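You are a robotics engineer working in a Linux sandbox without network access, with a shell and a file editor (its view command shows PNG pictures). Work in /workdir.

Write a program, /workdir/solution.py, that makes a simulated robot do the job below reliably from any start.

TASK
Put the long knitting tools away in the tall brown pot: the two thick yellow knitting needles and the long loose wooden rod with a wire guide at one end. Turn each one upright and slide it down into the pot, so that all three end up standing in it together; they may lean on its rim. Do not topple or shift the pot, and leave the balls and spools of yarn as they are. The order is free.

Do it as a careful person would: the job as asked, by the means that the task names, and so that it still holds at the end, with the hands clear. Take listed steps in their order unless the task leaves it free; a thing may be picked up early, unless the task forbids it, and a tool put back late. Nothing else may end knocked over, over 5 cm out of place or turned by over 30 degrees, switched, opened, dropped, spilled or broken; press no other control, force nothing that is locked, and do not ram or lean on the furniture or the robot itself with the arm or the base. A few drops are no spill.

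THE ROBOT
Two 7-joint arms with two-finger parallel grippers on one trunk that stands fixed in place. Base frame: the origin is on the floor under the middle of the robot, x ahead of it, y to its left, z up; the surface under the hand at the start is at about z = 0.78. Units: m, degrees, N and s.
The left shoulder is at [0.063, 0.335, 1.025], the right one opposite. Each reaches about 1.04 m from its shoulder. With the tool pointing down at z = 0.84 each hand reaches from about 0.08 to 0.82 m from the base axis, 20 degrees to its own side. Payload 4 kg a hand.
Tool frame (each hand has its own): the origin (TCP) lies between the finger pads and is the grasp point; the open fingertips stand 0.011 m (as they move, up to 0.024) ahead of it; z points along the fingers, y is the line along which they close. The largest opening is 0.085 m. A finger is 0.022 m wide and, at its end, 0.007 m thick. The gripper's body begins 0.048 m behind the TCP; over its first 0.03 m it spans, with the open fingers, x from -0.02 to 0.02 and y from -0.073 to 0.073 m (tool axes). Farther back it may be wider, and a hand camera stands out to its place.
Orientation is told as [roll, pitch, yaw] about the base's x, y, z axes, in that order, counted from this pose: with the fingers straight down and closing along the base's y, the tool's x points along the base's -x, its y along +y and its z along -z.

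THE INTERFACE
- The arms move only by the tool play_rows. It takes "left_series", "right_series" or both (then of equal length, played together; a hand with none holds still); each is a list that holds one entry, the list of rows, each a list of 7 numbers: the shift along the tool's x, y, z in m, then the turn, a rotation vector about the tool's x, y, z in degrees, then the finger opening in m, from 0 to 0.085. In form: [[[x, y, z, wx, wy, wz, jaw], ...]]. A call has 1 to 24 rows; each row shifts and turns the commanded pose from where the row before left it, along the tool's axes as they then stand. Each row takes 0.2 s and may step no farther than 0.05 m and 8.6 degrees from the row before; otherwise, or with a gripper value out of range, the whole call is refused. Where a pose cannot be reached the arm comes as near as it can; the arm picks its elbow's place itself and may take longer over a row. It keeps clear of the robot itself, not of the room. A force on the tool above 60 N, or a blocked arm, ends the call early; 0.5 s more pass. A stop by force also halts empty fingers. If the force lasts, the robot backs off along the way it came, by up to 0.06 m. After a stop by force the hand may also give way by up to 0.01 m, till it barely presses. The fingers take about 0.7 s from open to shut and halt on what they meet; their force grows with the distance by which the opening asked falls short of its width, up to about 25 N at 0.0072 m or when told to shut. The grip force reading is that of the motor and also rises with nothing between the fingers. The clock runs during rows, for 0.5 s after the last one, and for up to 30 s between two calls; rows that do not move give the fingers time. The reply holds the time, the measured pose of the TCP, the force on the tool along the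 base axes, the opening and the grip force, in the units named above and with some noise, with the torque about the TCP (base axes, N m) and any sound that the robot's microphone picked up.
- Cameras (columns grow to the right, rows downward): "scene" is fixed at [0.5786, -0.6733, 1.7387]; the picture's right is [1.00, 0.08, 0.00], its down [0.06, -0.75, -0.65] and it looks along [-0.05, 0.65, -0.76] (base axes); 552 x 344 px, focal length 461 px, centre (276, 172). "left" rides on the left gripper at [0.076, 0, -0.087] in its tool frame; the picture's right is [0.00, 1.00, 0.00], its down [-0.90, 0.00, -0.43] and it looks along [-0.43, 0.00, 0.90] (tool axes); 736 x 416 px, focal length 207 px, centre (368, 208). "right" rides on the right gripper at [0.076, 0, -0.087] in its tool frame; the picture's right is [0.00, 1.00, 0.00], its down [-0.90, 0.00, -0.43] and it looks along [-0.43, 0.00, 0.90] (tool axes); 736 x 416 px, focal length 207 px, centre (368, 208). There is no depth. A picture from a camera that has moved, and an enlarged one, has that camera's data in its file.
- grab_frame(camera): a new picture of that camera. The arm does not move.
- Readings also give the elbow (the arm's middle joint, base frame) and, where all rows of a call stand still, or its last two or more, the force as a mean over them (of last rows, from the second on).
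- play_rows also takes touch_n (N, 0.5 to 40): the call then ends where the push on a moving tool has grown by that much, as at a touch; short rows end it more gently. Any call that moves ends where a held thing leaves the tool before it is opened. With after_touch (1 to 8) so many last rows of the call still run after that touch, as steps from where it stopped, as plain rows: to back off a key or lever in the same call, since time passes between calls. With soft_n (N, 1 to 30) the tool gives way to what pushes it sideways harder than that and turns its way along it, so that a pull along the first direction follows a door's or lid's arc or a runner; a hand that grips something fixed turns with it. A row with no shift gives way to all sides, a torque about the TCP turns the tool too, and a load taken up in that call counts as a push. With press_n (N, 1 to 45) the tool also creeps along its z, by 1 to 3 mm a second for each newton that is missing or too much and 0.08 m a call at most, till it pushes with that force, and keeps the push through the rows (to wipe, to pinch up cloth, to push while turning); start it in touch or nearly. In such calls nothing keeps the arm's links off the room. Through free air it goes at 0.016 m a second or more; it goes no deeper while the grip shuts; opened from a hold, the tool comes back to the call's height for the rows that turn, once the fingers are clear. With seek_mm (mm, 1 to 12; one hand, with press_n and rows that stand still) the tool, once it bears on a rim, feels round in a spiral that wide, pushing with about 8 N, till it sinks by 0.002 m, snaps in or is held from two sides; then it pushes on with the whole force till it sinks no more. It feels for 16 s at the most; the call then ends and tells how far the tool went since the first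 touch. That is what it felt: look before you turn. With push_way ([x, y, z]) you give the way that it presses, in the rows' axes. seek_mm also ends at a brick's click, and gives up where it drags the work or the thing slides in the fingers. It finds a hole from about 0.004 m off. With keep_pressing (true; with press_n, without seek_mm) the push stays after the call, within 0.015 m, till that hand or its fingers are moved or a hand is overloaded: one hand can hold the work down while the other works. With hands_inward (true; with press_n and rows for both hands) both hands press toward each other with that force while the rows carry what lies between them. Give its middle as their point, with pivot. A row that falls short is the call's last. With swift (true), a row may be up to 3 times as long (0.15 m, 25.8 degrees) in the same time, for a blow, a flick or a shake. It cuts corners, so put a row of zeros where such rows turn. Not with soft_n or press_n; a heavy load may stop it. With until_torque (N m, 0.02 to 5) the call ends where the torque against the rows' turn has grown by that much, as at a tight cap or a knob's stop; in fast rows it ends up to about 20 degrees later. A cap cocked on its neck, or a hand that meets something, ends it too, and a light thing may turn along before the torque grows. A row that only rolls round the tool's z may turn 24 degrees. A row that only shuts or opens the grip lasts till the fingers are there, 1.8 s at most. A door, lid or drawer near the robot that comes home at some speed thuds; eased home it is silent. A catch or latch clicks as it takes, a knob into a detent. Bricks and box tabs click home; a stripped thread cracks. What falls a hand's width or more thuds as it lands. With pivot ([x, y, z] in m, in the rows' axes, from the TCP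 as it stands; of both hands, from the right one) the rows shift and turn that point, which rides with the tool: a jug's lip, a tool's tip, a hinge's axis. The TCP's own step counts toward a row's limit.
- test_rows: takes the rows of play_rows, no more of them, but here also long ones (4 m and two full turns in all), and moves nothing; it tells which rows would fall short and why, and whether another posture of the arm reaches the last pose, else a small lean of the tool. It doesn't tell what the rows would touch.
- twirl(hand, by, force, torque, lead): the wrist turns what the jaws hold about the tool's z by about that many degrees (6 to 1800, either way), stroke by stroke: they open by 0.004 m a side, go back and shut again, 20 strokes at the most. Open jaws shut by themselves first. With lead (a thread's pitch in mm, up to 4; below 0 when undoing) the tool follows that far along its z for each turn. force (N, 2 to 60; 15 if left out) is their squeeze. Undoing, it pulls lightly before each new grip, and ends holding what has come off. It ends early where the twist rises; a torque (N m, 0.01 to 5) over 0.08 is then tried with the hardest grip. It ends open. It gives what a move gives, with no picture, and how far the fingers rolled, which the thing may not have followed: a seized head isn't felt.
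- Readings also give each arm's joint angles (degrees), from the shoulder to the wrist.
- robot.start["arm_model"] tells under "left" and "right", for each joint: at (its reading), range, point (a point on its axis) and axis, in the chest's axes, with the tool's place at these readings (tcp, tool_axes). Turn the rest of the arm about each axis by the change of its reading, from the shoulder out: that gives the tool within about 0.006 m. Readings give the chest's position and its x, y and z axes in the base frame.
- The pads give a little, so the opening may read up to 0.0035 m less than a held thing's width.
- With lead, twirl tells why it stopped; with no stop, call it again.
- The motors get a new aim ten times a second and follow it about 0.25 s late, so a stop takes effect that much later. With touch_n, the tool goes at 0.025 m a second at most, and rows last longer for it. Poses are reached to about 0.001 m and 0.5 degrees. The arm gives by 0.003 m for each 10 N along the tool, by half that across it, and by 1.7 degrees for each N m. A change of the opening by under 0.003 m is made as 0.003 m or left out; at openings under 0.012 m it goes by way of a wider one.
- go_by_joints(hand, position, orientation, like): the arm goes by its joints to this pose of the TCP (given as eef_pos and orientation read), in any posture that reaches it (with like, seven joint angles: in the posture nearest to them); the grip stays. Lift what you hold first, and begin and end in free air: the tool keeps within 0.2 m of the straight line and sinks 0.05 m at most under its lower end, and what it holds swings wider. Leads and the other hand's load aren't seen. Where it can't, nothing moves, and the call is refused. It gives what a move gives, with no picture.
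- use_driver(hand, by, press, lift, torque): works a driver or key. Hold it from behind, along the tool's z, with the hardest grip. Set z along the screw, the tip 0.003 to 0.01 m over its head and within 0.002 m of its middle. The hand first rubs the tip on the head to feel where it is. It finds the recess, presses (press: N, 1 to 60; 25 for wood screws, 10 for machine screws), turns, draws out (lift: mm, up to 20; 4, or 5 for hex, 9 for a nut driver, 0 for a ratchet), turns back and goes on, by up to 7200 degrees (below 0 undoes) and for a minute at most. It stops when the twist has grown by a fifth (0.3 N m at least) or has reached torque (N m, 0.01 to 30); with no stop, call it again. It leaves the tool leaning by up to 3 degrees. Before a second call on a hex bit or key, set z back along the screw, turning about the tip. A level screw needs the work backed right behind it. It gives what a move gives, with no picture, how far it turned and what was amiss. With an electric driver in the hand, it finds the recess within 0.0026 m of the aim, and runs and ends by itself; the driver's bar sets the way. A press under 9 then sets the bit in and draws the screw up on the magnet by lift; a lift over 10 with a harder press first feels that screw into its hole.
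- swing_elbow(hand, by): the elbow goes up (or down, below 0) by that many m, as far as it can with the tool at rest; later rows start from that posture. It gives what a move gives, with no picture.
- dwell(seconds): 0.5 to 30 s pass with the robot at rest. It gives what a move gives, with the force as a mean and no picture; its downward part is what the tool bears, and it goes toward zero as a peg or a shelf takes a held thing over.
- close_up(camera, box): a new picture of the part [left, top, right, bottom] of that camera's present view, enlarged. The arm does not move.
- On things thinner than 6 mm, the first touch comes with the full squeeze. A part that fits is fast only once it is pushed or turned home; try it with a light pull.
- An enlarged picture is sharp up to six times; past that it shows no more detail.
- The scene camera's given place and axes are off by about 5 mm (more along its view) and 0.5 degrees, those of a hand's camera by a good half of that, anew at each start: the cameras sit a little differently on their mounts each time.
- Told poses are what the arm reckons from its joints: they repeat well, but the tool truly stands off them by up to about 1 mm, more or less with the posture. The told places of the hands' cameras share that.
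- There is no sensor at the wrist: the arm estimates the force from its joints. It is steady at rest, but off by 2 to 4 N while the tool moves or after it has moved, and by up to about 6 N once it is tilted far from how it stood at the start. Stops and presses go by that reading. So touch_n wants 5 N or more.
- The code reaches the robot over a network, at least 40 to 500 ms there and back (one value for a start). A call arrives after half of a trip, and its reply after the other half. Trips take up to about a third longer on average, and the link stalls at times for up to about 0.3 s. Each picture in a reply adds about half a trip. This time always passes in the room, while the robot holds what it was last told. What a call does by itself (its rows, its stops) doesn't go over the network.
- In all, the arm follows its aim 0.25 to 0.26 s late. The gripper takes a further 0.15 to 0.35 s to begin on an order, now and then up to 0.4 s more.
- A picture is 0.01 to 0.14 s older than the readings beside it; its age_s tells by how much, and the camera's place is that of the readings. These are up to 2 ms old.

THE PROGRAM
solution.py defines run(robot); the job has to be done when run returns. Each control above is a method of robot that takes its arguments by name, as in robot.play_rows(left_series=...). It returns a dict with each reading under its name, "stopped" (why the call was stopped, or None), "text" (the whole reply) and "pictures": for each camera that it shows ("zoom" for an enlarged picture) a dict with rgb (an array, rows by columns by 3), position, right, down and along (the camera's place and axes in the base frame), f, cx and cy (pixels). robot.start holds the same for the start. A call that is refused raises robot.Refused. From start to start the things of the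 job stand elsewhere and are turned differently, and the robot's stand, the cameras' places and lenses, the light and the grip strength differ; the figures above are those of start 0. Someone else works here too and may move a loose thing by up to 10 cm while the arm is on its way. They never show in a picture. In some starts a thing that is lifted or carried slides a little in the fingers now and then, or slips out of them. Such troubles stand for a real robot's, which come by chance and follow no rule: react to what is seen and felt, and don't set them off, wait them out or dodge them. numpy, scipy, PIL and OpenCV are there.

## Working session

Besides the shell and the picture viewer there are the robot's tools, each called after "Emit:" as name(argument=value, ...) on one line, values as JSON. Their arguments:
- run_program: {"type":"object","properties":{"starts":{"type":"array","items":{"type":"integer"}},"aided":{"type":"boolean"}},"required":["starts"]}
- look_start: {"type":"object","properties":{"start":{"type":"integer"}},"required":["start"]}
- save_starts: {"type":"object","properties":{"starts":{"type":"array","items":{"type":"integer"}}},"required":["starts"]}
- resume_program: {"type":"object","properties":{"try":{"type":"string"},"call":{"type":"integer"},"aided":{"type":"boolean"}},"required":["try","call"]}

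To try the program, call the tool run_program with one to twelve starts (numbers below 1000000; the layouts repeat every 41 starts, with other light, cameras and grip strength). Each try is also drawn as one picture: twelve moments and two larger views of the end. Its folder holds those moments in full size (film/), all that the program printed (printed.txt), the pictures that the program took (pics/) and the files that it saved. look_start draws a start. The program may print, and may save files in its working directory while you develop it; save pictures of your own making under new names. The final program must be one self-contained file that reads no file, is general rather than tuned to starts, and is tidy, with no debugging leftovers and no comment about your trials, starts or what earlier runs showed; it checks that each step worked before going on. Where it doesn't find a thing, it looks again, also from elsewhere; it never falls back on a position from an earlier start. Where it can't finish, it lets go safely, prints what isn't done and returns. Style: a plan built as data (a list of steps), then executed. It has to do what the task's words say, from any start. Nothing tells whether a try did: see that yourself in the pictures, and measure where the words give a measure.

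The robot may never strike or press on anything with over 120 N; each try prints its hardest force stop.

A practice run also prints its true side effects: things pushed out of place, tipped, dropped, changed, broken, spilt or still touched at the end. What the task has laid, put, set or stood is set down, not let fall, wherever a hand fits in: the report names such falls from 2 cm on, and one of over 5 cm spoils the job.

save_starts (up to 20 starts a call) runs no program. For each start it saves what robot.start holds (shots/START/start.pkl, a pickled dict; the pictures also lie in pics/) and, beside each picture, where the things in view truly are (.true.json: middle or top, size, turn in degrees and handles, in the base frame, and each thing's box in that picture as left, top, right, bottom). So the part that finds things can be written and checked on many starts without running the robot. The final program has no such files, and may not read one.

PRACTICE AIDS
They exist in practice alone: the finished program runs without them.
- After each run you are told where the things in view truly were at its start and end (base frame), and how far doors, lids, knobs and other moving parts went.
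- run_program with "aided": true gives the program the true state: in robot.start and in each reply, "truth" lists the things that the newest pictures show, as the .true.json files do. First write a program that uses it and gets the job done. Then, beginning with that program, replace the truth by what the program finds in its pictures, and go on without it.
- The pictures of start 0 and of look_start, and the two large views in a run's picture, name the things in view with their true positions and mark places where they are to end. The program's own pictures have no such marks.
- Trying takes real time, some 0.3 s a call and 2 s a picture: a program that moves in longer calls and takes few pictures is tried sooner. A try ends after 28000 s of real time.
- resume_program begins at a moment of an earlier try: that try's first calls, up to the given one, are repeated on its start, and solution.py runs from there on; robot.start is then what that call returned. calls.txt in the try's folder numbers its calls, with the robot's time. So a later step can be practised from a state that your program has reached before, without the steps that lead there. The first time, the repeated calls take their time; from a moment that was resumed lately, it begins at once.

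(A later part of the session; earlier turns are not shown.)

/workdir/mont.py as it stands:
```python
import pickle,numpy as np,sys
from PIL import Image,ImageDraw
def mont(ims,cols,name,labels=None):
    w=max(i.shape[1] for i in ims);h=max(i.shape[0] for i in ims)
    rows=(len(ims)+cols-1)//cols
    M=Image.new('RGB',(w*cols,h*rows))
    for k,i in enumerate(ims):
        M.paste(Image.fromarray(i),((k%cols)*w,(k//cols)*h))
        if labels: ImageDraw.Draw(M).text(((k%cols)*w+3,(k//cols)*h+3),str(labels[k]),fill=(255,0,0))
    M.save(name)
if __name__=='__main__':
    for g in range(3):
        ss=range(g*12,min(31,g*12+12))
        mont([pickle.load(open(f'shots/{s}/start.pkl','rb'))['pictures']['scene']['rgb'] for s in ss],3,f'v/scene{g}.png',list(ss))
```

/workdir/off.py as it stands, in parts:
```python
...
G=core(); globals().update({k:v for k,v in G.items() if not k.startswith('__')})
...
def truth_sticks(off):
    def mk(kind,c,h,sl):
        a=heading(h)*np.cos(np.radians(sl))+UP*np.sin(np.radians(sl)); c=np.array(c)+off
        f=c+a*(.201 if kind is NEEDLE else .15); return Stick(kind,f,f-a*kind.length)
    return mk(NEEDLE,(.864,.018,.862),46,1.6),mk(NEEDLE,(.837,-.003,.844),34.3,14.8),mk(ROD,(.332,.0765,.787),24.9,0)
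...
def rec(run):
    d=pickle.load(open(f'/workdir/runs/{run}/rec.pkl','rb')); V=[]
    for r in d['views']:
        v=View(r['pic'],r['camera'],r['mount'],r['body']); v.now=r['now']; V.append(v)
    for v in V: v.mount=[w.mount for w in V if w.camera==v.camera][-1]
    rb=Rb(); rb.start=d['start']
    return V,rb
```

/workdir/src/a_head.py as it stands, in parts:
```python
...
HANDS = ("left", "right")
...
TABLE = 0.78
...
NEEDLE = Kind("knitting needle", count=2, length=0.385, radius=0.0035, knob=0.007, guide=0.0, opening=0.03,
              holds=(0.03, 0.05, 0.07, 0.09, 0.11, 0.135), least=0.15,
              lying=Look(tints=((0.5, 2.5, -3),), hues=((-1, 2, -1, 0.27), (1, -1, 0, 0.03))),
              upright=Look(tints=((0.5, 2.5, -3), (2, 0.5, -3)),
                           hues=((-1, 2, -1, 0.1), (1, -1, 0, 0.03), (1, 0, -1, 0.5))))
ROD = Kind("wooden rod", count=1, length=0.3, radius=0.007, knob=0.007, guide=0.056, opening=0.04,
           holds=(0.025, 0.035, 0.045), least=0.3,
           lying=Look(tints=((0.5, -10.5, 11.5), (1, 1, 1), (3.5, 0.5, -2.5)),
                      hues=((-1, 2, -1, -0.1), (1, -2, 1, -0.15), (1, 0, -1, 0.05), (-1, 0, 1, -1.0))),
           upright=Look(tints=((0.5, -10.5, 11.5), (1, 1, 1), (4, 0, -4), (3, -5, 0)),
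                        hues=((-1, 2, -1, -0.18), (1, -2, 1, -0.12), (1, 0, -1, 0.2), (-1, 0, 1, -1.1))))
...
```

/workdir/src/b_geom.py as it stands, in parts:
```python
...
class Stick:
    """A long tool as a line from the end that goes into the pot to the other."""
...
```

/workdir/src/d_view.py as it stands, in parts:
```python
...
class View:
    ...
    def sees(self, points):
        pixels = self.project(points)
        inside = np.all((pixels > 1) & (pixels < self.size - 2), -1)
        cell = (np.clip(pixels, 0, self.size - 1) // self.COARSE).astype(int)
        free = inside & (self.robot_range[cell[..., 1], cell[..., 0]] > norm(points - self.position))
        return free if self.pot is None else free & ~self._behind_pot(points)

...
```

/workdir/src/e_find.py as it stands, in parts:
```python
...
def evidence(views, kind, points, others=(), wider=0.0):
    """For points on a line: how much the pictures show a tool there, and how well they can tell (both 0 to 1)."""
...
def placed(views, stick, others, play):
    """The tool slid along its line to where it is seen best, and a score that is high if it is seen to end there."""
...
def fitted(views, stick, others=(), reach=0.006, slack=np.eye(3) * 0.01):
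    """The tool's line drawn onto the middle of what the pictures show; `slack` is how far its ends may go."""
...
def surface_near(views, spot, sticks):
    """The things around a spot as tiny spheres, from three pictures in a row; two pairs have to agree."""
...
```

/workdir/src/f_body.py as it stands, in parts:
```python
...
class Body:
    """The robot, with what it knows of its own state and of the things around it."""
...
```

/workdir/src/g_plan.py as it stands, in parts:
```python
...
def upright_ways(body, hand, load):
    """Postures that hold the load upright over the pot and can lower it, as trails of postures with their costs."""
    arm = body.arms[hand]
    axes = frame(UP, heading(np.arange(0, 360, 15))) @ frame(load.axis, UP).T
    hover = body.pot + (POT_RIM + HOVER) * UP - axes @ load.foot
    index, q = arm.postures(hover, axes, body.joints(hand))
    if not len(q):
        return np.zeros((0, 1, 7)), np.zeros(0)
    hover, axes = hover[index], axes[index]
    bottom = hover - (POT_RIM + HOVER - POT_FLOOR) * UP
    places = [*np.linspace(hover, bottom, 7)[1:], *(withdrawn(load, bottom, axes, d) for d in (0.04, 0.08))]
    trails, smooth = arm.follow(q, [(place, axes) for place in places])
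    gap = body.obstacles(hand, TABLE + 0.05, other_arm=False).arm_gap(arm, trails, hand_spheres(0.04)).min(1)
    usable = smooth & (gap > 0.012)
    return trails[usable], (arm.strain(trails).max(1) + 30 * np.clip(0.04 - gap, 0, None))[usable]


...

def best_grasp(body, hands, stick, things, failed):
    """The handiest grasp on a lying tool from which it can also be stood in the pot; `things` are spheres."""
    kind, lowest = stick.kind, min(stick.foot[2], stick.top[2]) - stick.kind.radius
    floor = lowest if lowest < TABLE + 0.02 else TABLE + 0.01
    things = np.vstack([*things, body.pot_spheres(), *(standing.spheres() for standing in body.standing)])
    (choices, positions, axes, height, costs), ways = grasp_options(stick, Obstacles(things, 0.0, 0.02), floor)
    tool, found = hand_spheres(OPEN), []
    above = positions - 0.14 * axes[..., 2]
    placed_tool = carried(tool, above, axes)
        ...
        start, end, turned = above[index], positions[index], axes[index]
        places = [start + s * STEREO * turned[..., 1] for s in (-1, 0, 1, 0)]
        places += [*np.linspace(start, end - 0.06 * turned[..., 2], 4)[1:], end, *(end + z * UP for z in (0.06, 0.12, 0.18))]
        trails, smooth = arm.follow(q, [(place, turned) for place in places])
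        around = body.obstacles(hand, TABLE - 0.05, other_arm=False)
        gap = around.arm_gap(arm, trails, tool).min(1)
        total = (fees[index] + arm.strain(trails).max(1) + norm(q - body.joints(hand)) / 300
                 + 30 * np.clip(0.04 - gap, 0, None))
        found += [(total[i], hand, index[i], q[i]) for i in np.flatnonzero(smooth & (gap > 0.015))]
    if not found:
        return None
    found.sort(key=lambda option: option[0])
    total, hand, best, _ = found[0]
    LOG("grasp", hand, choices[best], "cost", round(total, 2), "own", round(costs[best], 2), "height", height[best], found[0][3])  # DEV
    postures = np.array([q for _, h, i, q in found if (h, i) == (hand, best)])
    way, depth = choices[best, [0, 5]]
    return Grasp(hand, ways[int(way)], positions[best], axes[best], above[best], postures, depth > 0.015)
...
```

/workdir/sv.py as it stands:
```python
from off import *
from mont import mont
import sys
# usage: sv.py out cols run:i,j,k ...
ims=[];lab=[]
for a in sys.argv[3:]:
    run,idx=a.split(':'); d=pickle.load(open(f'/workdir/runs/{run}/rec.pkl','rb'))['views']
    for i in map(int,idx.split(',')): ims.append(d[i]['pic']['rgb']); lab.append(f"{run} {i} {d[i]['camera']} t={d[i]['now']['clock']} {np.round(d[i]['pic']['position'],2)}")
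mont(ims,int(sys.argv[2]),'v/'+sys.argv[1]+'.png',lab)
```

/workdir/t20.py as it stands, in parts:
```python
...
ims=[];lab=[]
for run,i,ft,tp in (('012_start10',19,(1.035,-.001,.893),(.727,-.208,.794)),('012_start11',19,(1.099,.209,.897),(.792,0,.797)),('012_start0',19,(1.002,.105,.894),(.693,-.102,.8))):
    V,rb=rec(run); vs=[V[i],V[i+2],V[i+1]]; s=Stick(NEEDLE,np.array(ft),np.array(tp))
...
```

View /workdir/v/a.png

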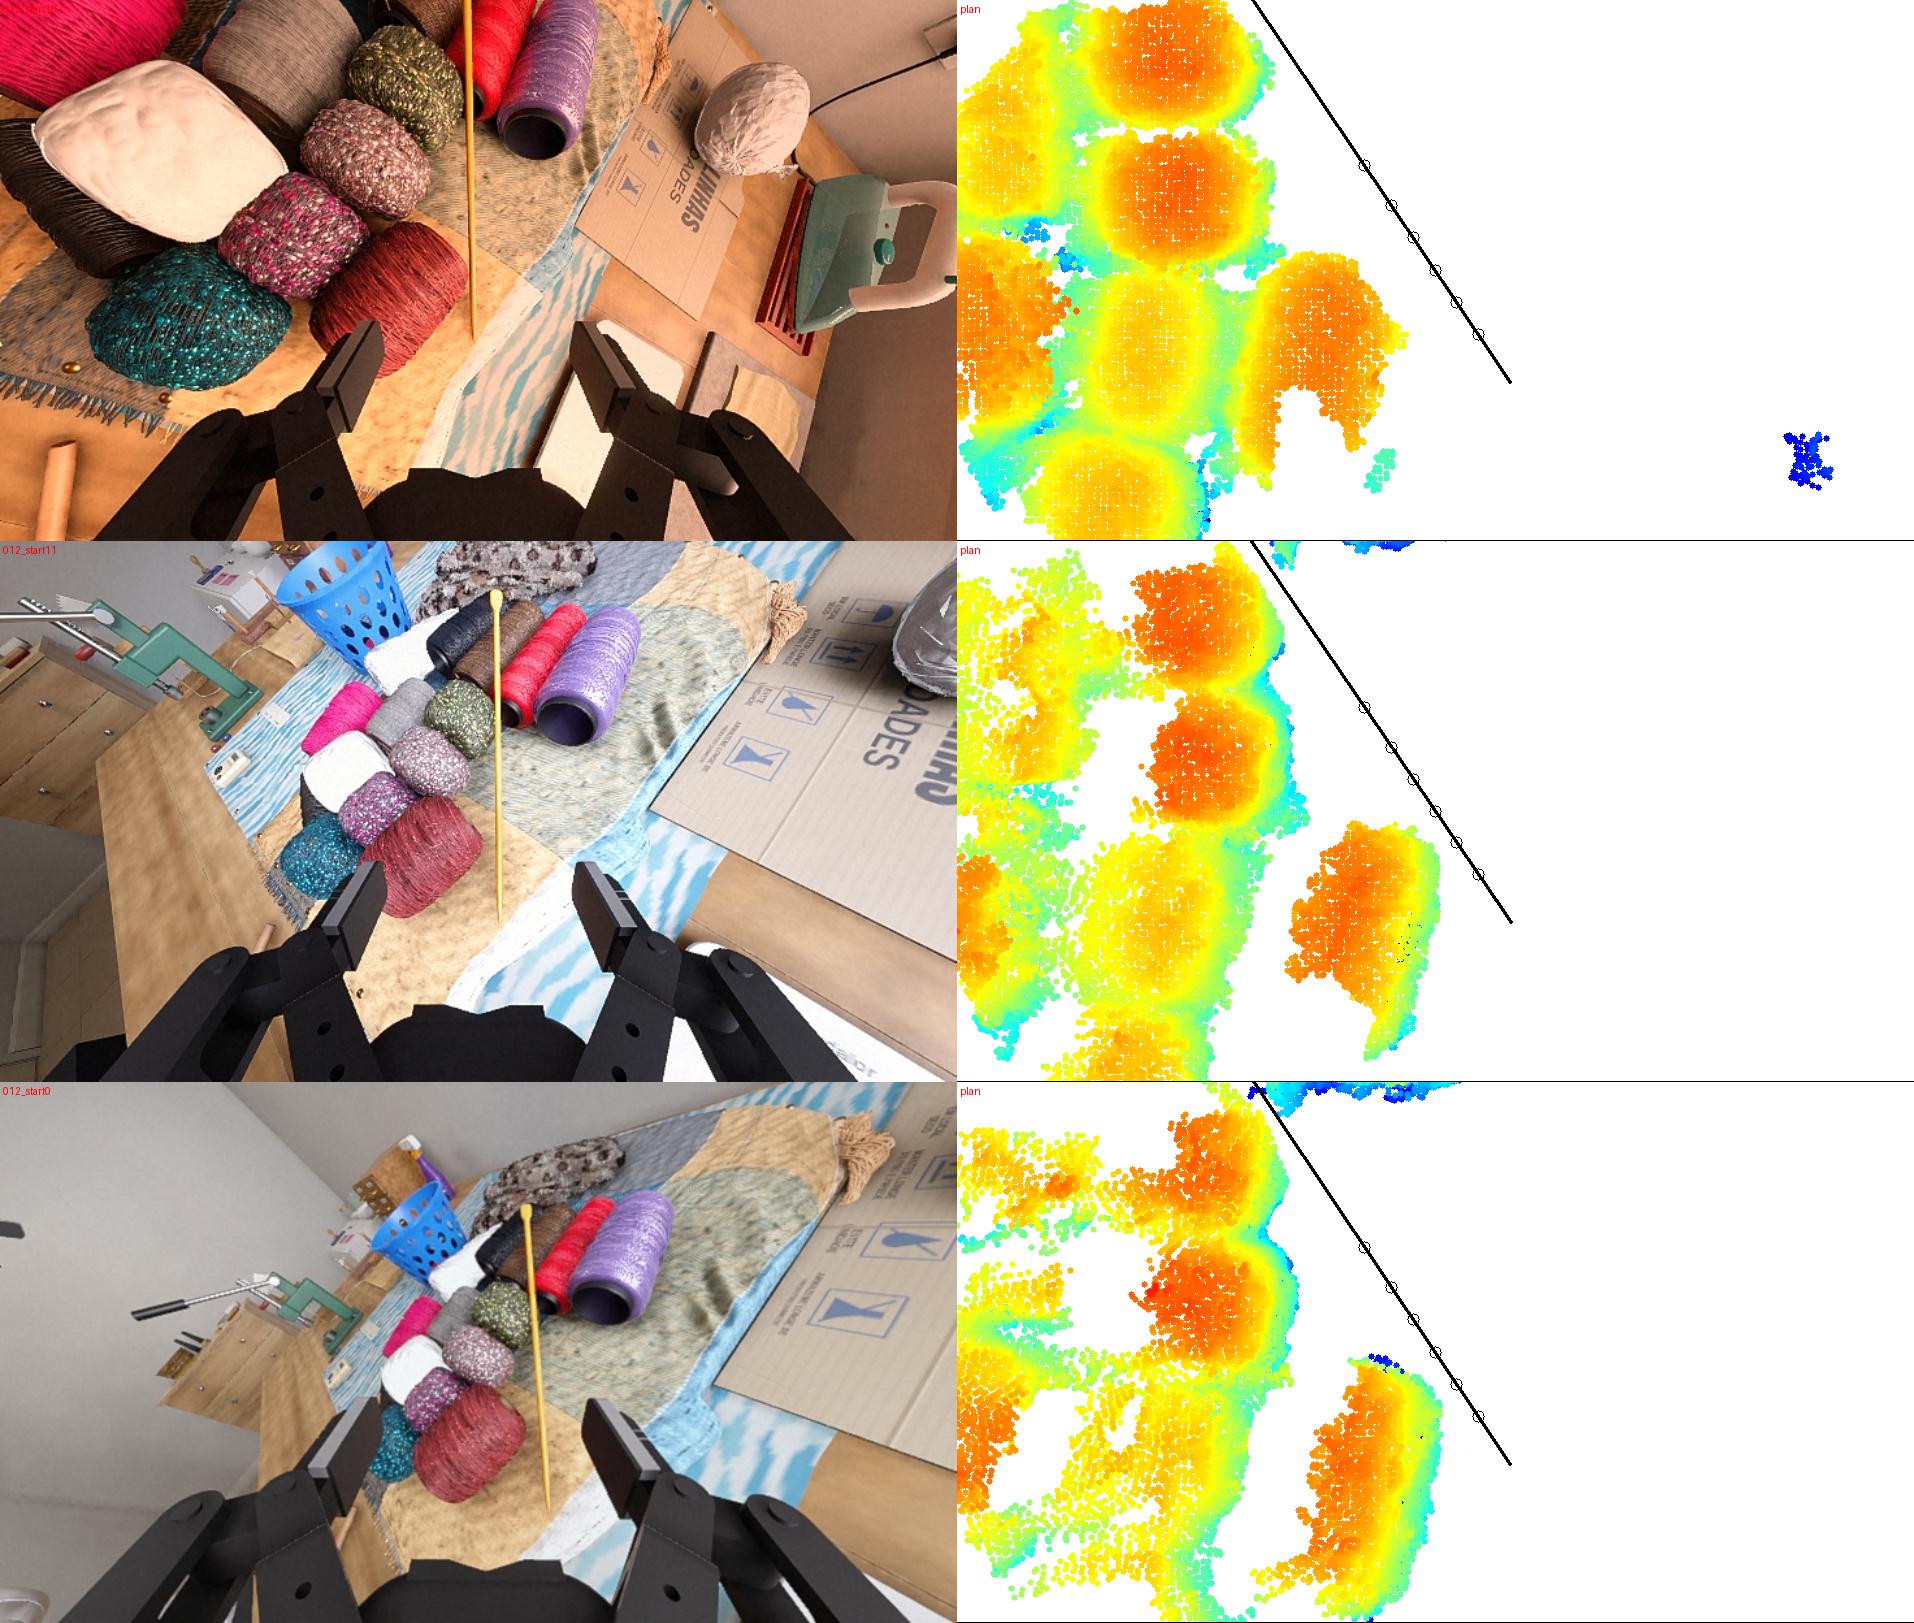

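```bash
cd /workdir && cat > t21.py <<'EOF'
from off import *
import sys
src=open('src/g_plan.py').read()
src=src.replace("        if not len(q):\n            continue\n        index = group","        if not len(q):\n            print(hand,tilt,side,'ahead',round(ahead,2),'group',len(group),'no q'); continue\n        index = group")
src=src.replace("        found += [","        print(hand,tilt,side,'ahead',round(ahead,2),'group',len(group),'q',len(q),'smooth',smooth.sum(),'gap',np.round(gap[smooth].max(initial=-1),3),'ok',(smooth&(gap>.015)).sum(),'best',np.round(total[smooth&(gap>.015)].min(initial=99),2), np.round(costs[index][smooth&(gap>.015)].min(initial=99),2))\n        found += [")
G['LOG']=print
exec(src,G)
for run,i,ft,tp,pot,st in (('012_start10',19,(1.035,-.001,.893),(.727,-.208,.794),(.49,-.26,0),((.468,-.236,.799),(.567,-.328,1.159))),('012_start11',19,(1.099,.209,.897),(.792,0,.797),(.54,-.06,0),((.526,-.052,.797),(.624,-.085,1.167))),('012_start0',19,(1.002,.105,.894),(.693,-.102,.8),(.44,-.16,0),((.428,-.158,.797),(.515,-.194,1.169)))):
    V,rb=rec(run); vs=[V[i],V[i+2],V[i+1]]; s=Stick(NEEDLE,np.array(ft),np.array(tp))
    g=surface_near(vs,s.top-.1*s.axis,[s]); g=g[g[:,2]>TABLE+.022]
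    b=Body(rb); b.now=V[i+2].now; b.pot=np.array(pot); b.standing=[Stick(NEEDLE,*map(np.array,st))]
    print(run); G['best_grasp'](b,HANDS,s,[g],[])
EOF
python3 t21.py
```

```text
012_start10
left 0.0 -1.0 ahead 0.01 group 20 no q
left 0.0 1.0 ahead 0.01 group 20 no q
left 12.0 -1.0 ahead 0.0 group 20 no q
left 12.0 1.0 ahead 0.01 group 20 no q
left 25.0 -1.0 ahead 0.0 group 20 no q
left 25.0 1.0 ahead 0.02 group 20 no q
left 35.0 -1.0 ahead 0.02 group 20 no q
left 35.0 1.0 ahead 0.08 group 20 no q
left 45.0 -1.0 ahead inf group 0 no q
left 45.0 1.0 ahead inf group 0 no q
right 0.0 -1.0 ahead 0.23 group 20 no q
right 0.0 1.0 ahead 0.05 group 20 no q
right 12.0 -1.0 ahead 0.06 group 20 q 9 smooth 3 gap -0.023 ok 0 best 99.0 99.0
right 12.0 1.0 ahead 0.04 group 20 q 14 smooth 7 gap -0.023 ok 0 best 99.0 99.0
right 25.0 -1.0 ahead 0.04 group 20 q 40 smooth 16 gap -0.003 ok 0 best 99.0 99.0
right 25.0 1.0 ahead 0.05 group 20 q 70 smooth 28 gap 0.001 ok 0 best 99.0 99.0
right 35.0 -1.0 ahead 0.0 group 20 q 40 smooth 40 gap 0.002 ok 0 best 99.0 99.0
right 35.0 1.0 ahead 0.0 group 20 q 70 smooth 70 gap 0.009 ok 0 best 99.0 99.0
right 45.0 -1.0 ahead 0.0 group 12 q 8 smooth 8 gap 0.004 ok 0 best 99.0 99.0
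right 45.0 1.0 ahead 0.0 group 20 q 70 smooth 70 gap 0.008 ok 0 best 99.0 99.0
012_start11
left 0.0 -1.0 ahead 0.19 group 20 no q
left 0.0 1.0 ahead 0.19 group 20 no q
left 12.0 -1.0 ahead 0.05 group 20 no q
left 12.0 1.0 ahead 0.05 group 20 no q
left 25.0 -1.0 ahead 0.0 group 17 no q
left 25.0 1.0 ahead 0.0 group 17 no q
left 35.0 -1.0 ahead 0.0 group 15 q 4 smooth 0 gap -1.0 ok 0 best 99.0 99.0
left 35.0 1.0 ahead 0.01 group 15 q 7 smooth 0 gap -1.0 ok 0 best 99.0 99.0
left 45.0 -1.0 ahead 0.0 group 12 no q
left 45.0 1.0 ahead 0.03 group 14 no q
right 0.0 -1.0 ahead 0.04 group 20 no q
right 0.0 1.0 ahead 0.03 group 20 no q
right 12.0 -1.0 ahead 0.0 group 20 no q
right 12.0 1.0 ahead 0.0 group 20 no q
right 25.0 -1.0 ahead 0.01 group 17 q 12 smooth 0 gap -1.0 ok 0 best 99.0 99.0
right 25.0 1.0 ahead 0.01 group 17 q 21 smooth 0 gap -1.0 ok 0 best 99.0 99.0
right 35.0 -1.0 ahead 0.0 group 15 q 19 smooth 9 gap 0.055 ok 3 best 4.11 3.09
right 35.0 1.0 ahead 0.0 group 15 q 35 smooth 13 gap 0.055 ok 7 best 3.39 2.89
right 45.0 -1.0 ahead 0.0 group 12 q 8 smooth 8 gap 0.064 ok 8 best 4.28 2.98
right 45.0 1.0 ahead 0.0 group 14 q 28 smooth 27 gap 0.07 ok 20 best 2.93 2.05
grasp right [  0.     45.      1.    -36.      0.135   0.013] cost 2.93 own 2.05 height 0.014778552406531476 [  5.336  56.592   6.569  60.879 -87.277  56.123  71.362]
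012_start0
left 0.0 -1.0 ahead 0.41 group 20 q 14 smooth 0 gap -1.0 ok 0 best 99.0 99.0
left 0.0 1.0 ahead 0.45 group 20 q 8 smooth 0 gap -1.0 ok 0 best 99.0 99.0
left 12.0 -1.0 ahead 0.38 group 20 no q
left 12.0 1.0 ahead 0.4 group 20 no q
left 25.0 -1.0 ahead 0.22 group 20 no q
left 25.0 1.0 ahead 0.22 group 20 no q
left 35.0 -1.0 ahead 0.16 group 14 no q
left 35.0 1.0 ahead 0.16 group 14 no q
left 45.0 -1.0 ahead 0.01 group 12 no q
left 45.0 1.0 ahead 0.04 group 13 no q
right 0.0 -1.0 ahead 0.84 group 20 no q
right 0.0 1.0 ahead 0.84 group 20 no q
right 12.0 -1.0 ahead 0.71 group 20 q 27 smooth 9 gap 0.019 ok 3 best 3.69 1.15
right 12.0 1.0 ahead 0.67 group 20 q 42 smooth 21 gap 0.019 ok 3 best 2.97 0.95
right 25.0 -1.0 ahead 0.62 group 20 q 36 smooth 33 gap 0.071 ok 17 best 2.77 1.28
right 25.0 1.0 ahead 0.64 group 20 q 70 smooth 70 gap 0.071 ok 47 best 2.07 1.08
right 35.0 -1.0 ahead 0.33 group 14 q 12 smooth 12 gap 0.067 ok 6 best 2.45 1.4
right 35.0 1.0 ahead 0.33 group 14 q 28 smooth 28 gap 0.071 ok 14 best 1.7 1.2
right 45.0 -1.0 ahead 0.0 group 12 q 12 smooth 6 gap 0.066 ok 2 best 3.38 2.68
right 45.0 1.0 ahead 0.0 group 13 q 21 smooth 21 gap 0.071 ok 9 best 1.86 1.7
grasp right [  0.     35.      1.    -36.      0.135   0.008] cost 1.7 own 1.2 height 0.009963232556480017 [-12.535  49.825 -12.64   68.716 -59.153  57.845  64.11 ]
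```

```bash
cd /workdir && python3 sv.py a 2 012_start19:34,37,38,48,52,58
```

```text
(no output)
```

View /workdir/v/a.png

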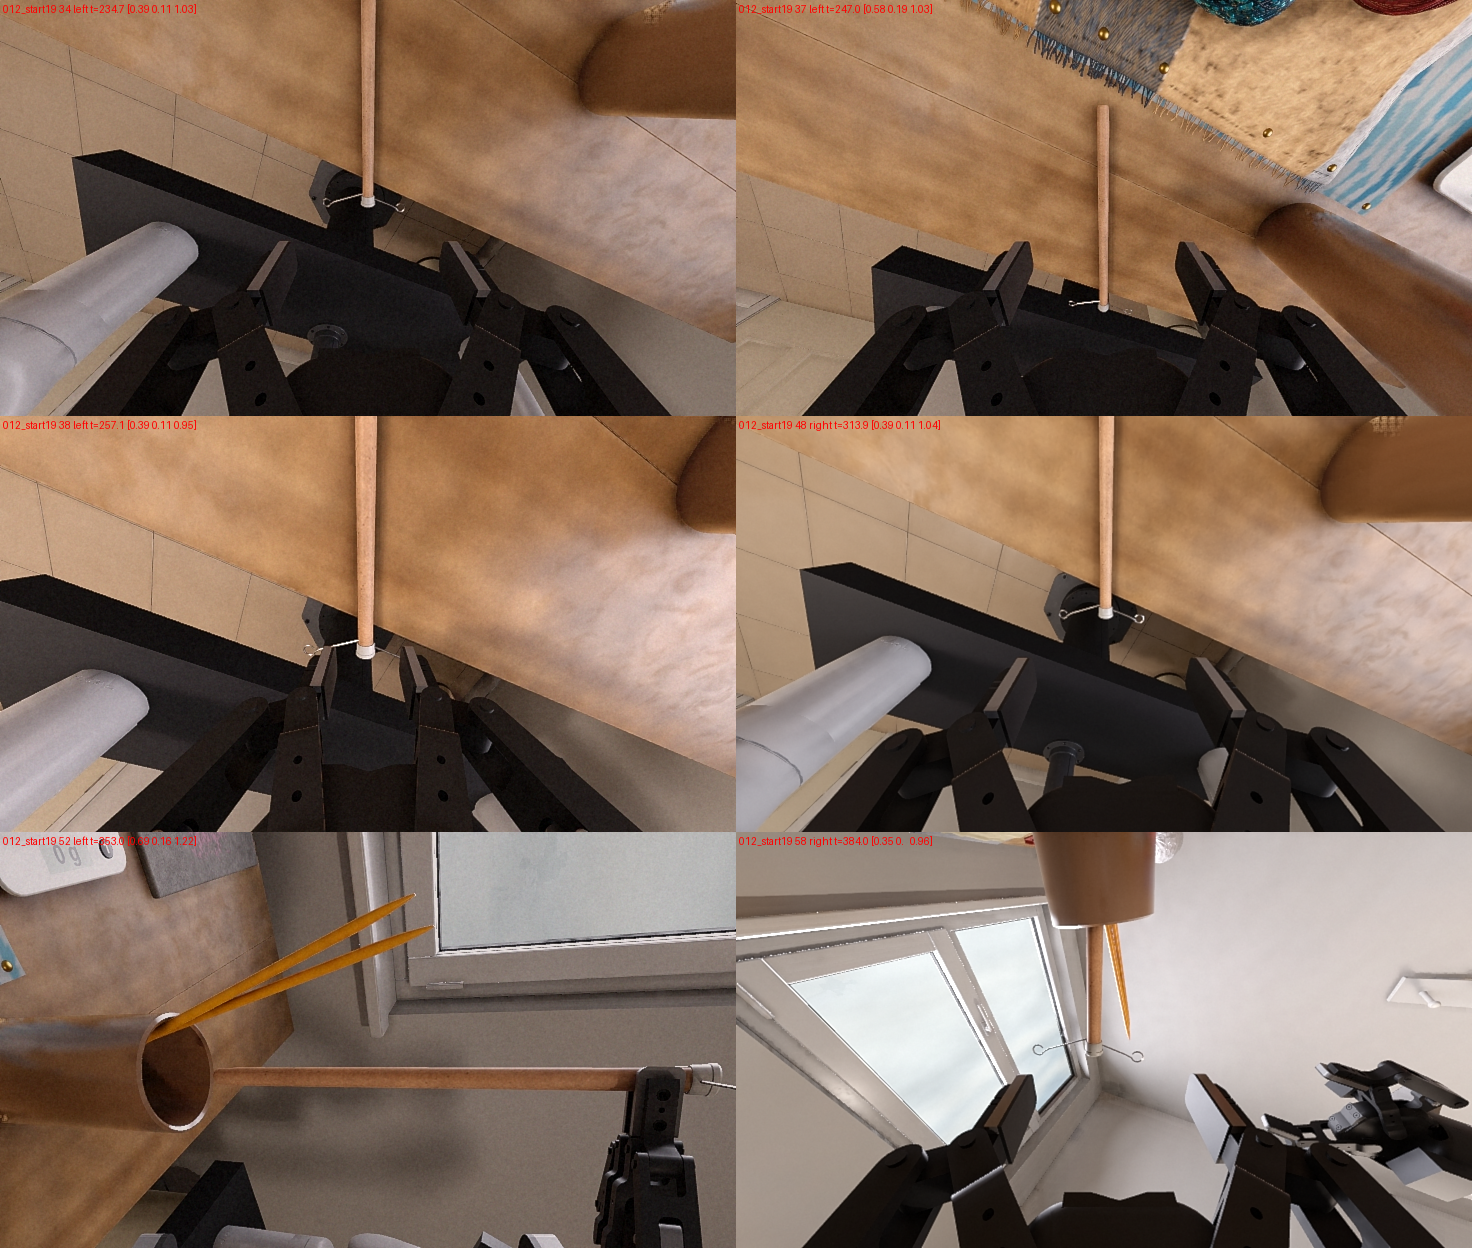

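```bash
cd /workdir && cat > t22.py <<'EOF'
from off import *
np.set_printoptions(precision=1,suppress=True,linewidth=250)
for run,idx,off in (('012_start19',[32,33,34],(.1,.05,0)),('012_start19',[38],(.1,.05,0)),('012_start19',[46,47,48],(.1,.05,0)),('012_start0',[32,33,34],(0,0,0))):
    V,rb=rec(run); vs=[V[i] for i in idx]; R=truth_sticks(np.array(off))[2]; R=fitted(vs,R)
    d=np.arange(-.03,.06,.003); pts=R.top+np.outer(d,R.axis)
    sh,w=evidence(vs,ROD,pts); print(run,idx); print(d*100); print(sh); print(w)
    for v in vs: print(v.sees(pts).astype(int))
    s,sc=placed(vs,R,[],.3); print((s.top-R.top)@R.axis*100,sc)
EOF
python3 t22.py
```

```text
012_start19 [32, 33, 34]
[-3.  -2.7 -2.4 -2.1 -1.8 -1.5 -1.2 -0.9 -0.6 -0.3 -0.   0.3  0.6  0.9  1.2  1.5  1.8  2.1  2.4  2.7  3.   3.3  3.6  3.9  4.2  4.5  4.8  5.1  5.4  5.7]
[1.  1.  1.  1.  1.  1.  1.  1.  1.  1.  1.  1.  1.  1.  0.2 0.5 0.5 0.7 0.5 0.4 0.4 0.4 0.6 0.4 0.3 0.  0.1 0.  0.  0.2]
[1. 1. 1. 1. 1. 1. 1. 1. 1. 1. 1. 1. 1. 1. 1. 1. 1. 1. 1. 1. 1. 1. 1. 1. 1. 1. 1. 1. 1. 1.]
[1 1 1 1 1 1 1 1 1 1 1 1 1 1 1 1 1 1 1 1 1 1 1 1 1 1 1 1 1 1]
[1 1 1 1 1 1 1 1 1 1 1 1 1 1 1 1 1 1 1 1 1 1 1 1 1 1 1 1 1 1]
[1 1 1 1 1 1 1 1 1 1 1 1 1 1 1 1 1 1 1 1 1 1 1 1 1 1 1 1 1 1]
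3.897885864291749 0.7835528543439796
012_start19 [38]
[-3.  -2.7 -2.4 -2.1 -1.8 -1.5 -1.2 -0.9 -0.6 -0.3 -0.   0.3  0.6  0.9  1.2  1.5  1.8  2.1  2.4  2.7  3.   3.3  3.6  3.9  4.2  4.5  4.8  5.1  5.4  5.7]
[1.  1.  1.  1.  1.  1.  1.  1.  1.  1.  1.  1.  1.  1.  1.  1.  0.5 0.3 0.2 0.4 0.5 0.4 0.2 0.6 0.  0.  0.  0.  0.  0.1]
[1. 1. 1. 1. 1. 1. 1. 1. 1. 1. 1. 1. 1. 1. 1. 1. 1. 1. 1. 1. 1. 1. 1. 1. 1. 1. 1. 1. 1. 1.]
[1 1 1 1 1 1 1 1 1 1 1 1 1 1 1 1 1 1 1 1 1 1 1 1 1 1 1 1 1 1]
2.9999883466310493 0.7841399206256008
012_start19 [46, 47, 48]
[-3.  -2.7 -2.4 -2.1 -1.8 -1.5 -1.2 -0.9 -0.6 -0.3 -0.   0.3  0.6  0.9  1.2  1.5  1.8  2.1  2.4  2.7  3.   3.3  3.6  3.9  4.2  4.5  4.8  5.1  5.4  5.7]
[1.  1.  1.  1.  1.  1.  1.  1.  1.  1.  1.  1.  1.  1.  0.1 0.1 0.  0.1 0.3 0.3 0.1 0.  0.1 0.1 0.  0.  0.  0.  0.  0.1]
[1. 1. 1. 1. 1. 1. 1. 1. 1. 1. 1. 1. 1. 1. 1. 1. 1. 1. 1. 1. 1. 1. 1. 1. 1. 1. 1. 1. 1. 1.]
[1 1 1 1 1 1 1 1 1 1 1 1 1 1 1 1 1 1 1 1 1 1 1 1 1 1 1 1 1 1]
[1 1 1 1 1 1 1 1 1 1 1 1 1 1 1 1 1 1 1 1 1 1 1 1 1 1 1 1 1 1]
[1 1 1 1 1 1 1 1 1 1 1 1 1 1 1 1 1 1 1 1 1 1 1 1 1 1 1 1 1 1]
0.8979825449130511 0.8288631424527666
012_start0 [32, 33, 34]
[-3.  -2.7 -2.4 -2.1 -1.8 -1.5 -1.2 -0.9 -0.6 -0.3 -0.   0.3  0.6  0.9  1.2  1.5  1.8  2.1  2.4  2.7  3.   3.3  3.6  3.9  4.2  4.5  4.8  5.1  5.4  5.7]
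[1. 1. 1. 1. 1. 1. 1. 1. 1. 1. 1. 1. 1. 1. 0. 0. 0. 0. 0. 0. 0. 0. 0. 0. 0. 0. 0. 0. 0. 0.]
[1. 1. 1. 1. 1. 1. 1. 1. 1. 1. 1. 1. 1. 1. 1. 1. 1. 1. 1. 1. 1. 1. 1. 1. 1. 1. 1. 1. 1. 1.]
[1 1 1 1 1 1 1 1 1 1 1 1 1 1 1 1 1 1 1 1 1 1 1 1 1 1 1 1 1 1]
[1 1 1 1 1 1 1 1 1 1 1 1 1 1 1 1 1 1 1 1 1 1 1 1 1 1 1 1 1 1]
[1 1 1 1 1 1 1 1 1 1 1 1 1 1 1 1 1 1 1 1 1 1 1 1 1 1 1 1 1 1]
0.8972119768275653 0.8689570965521584
```

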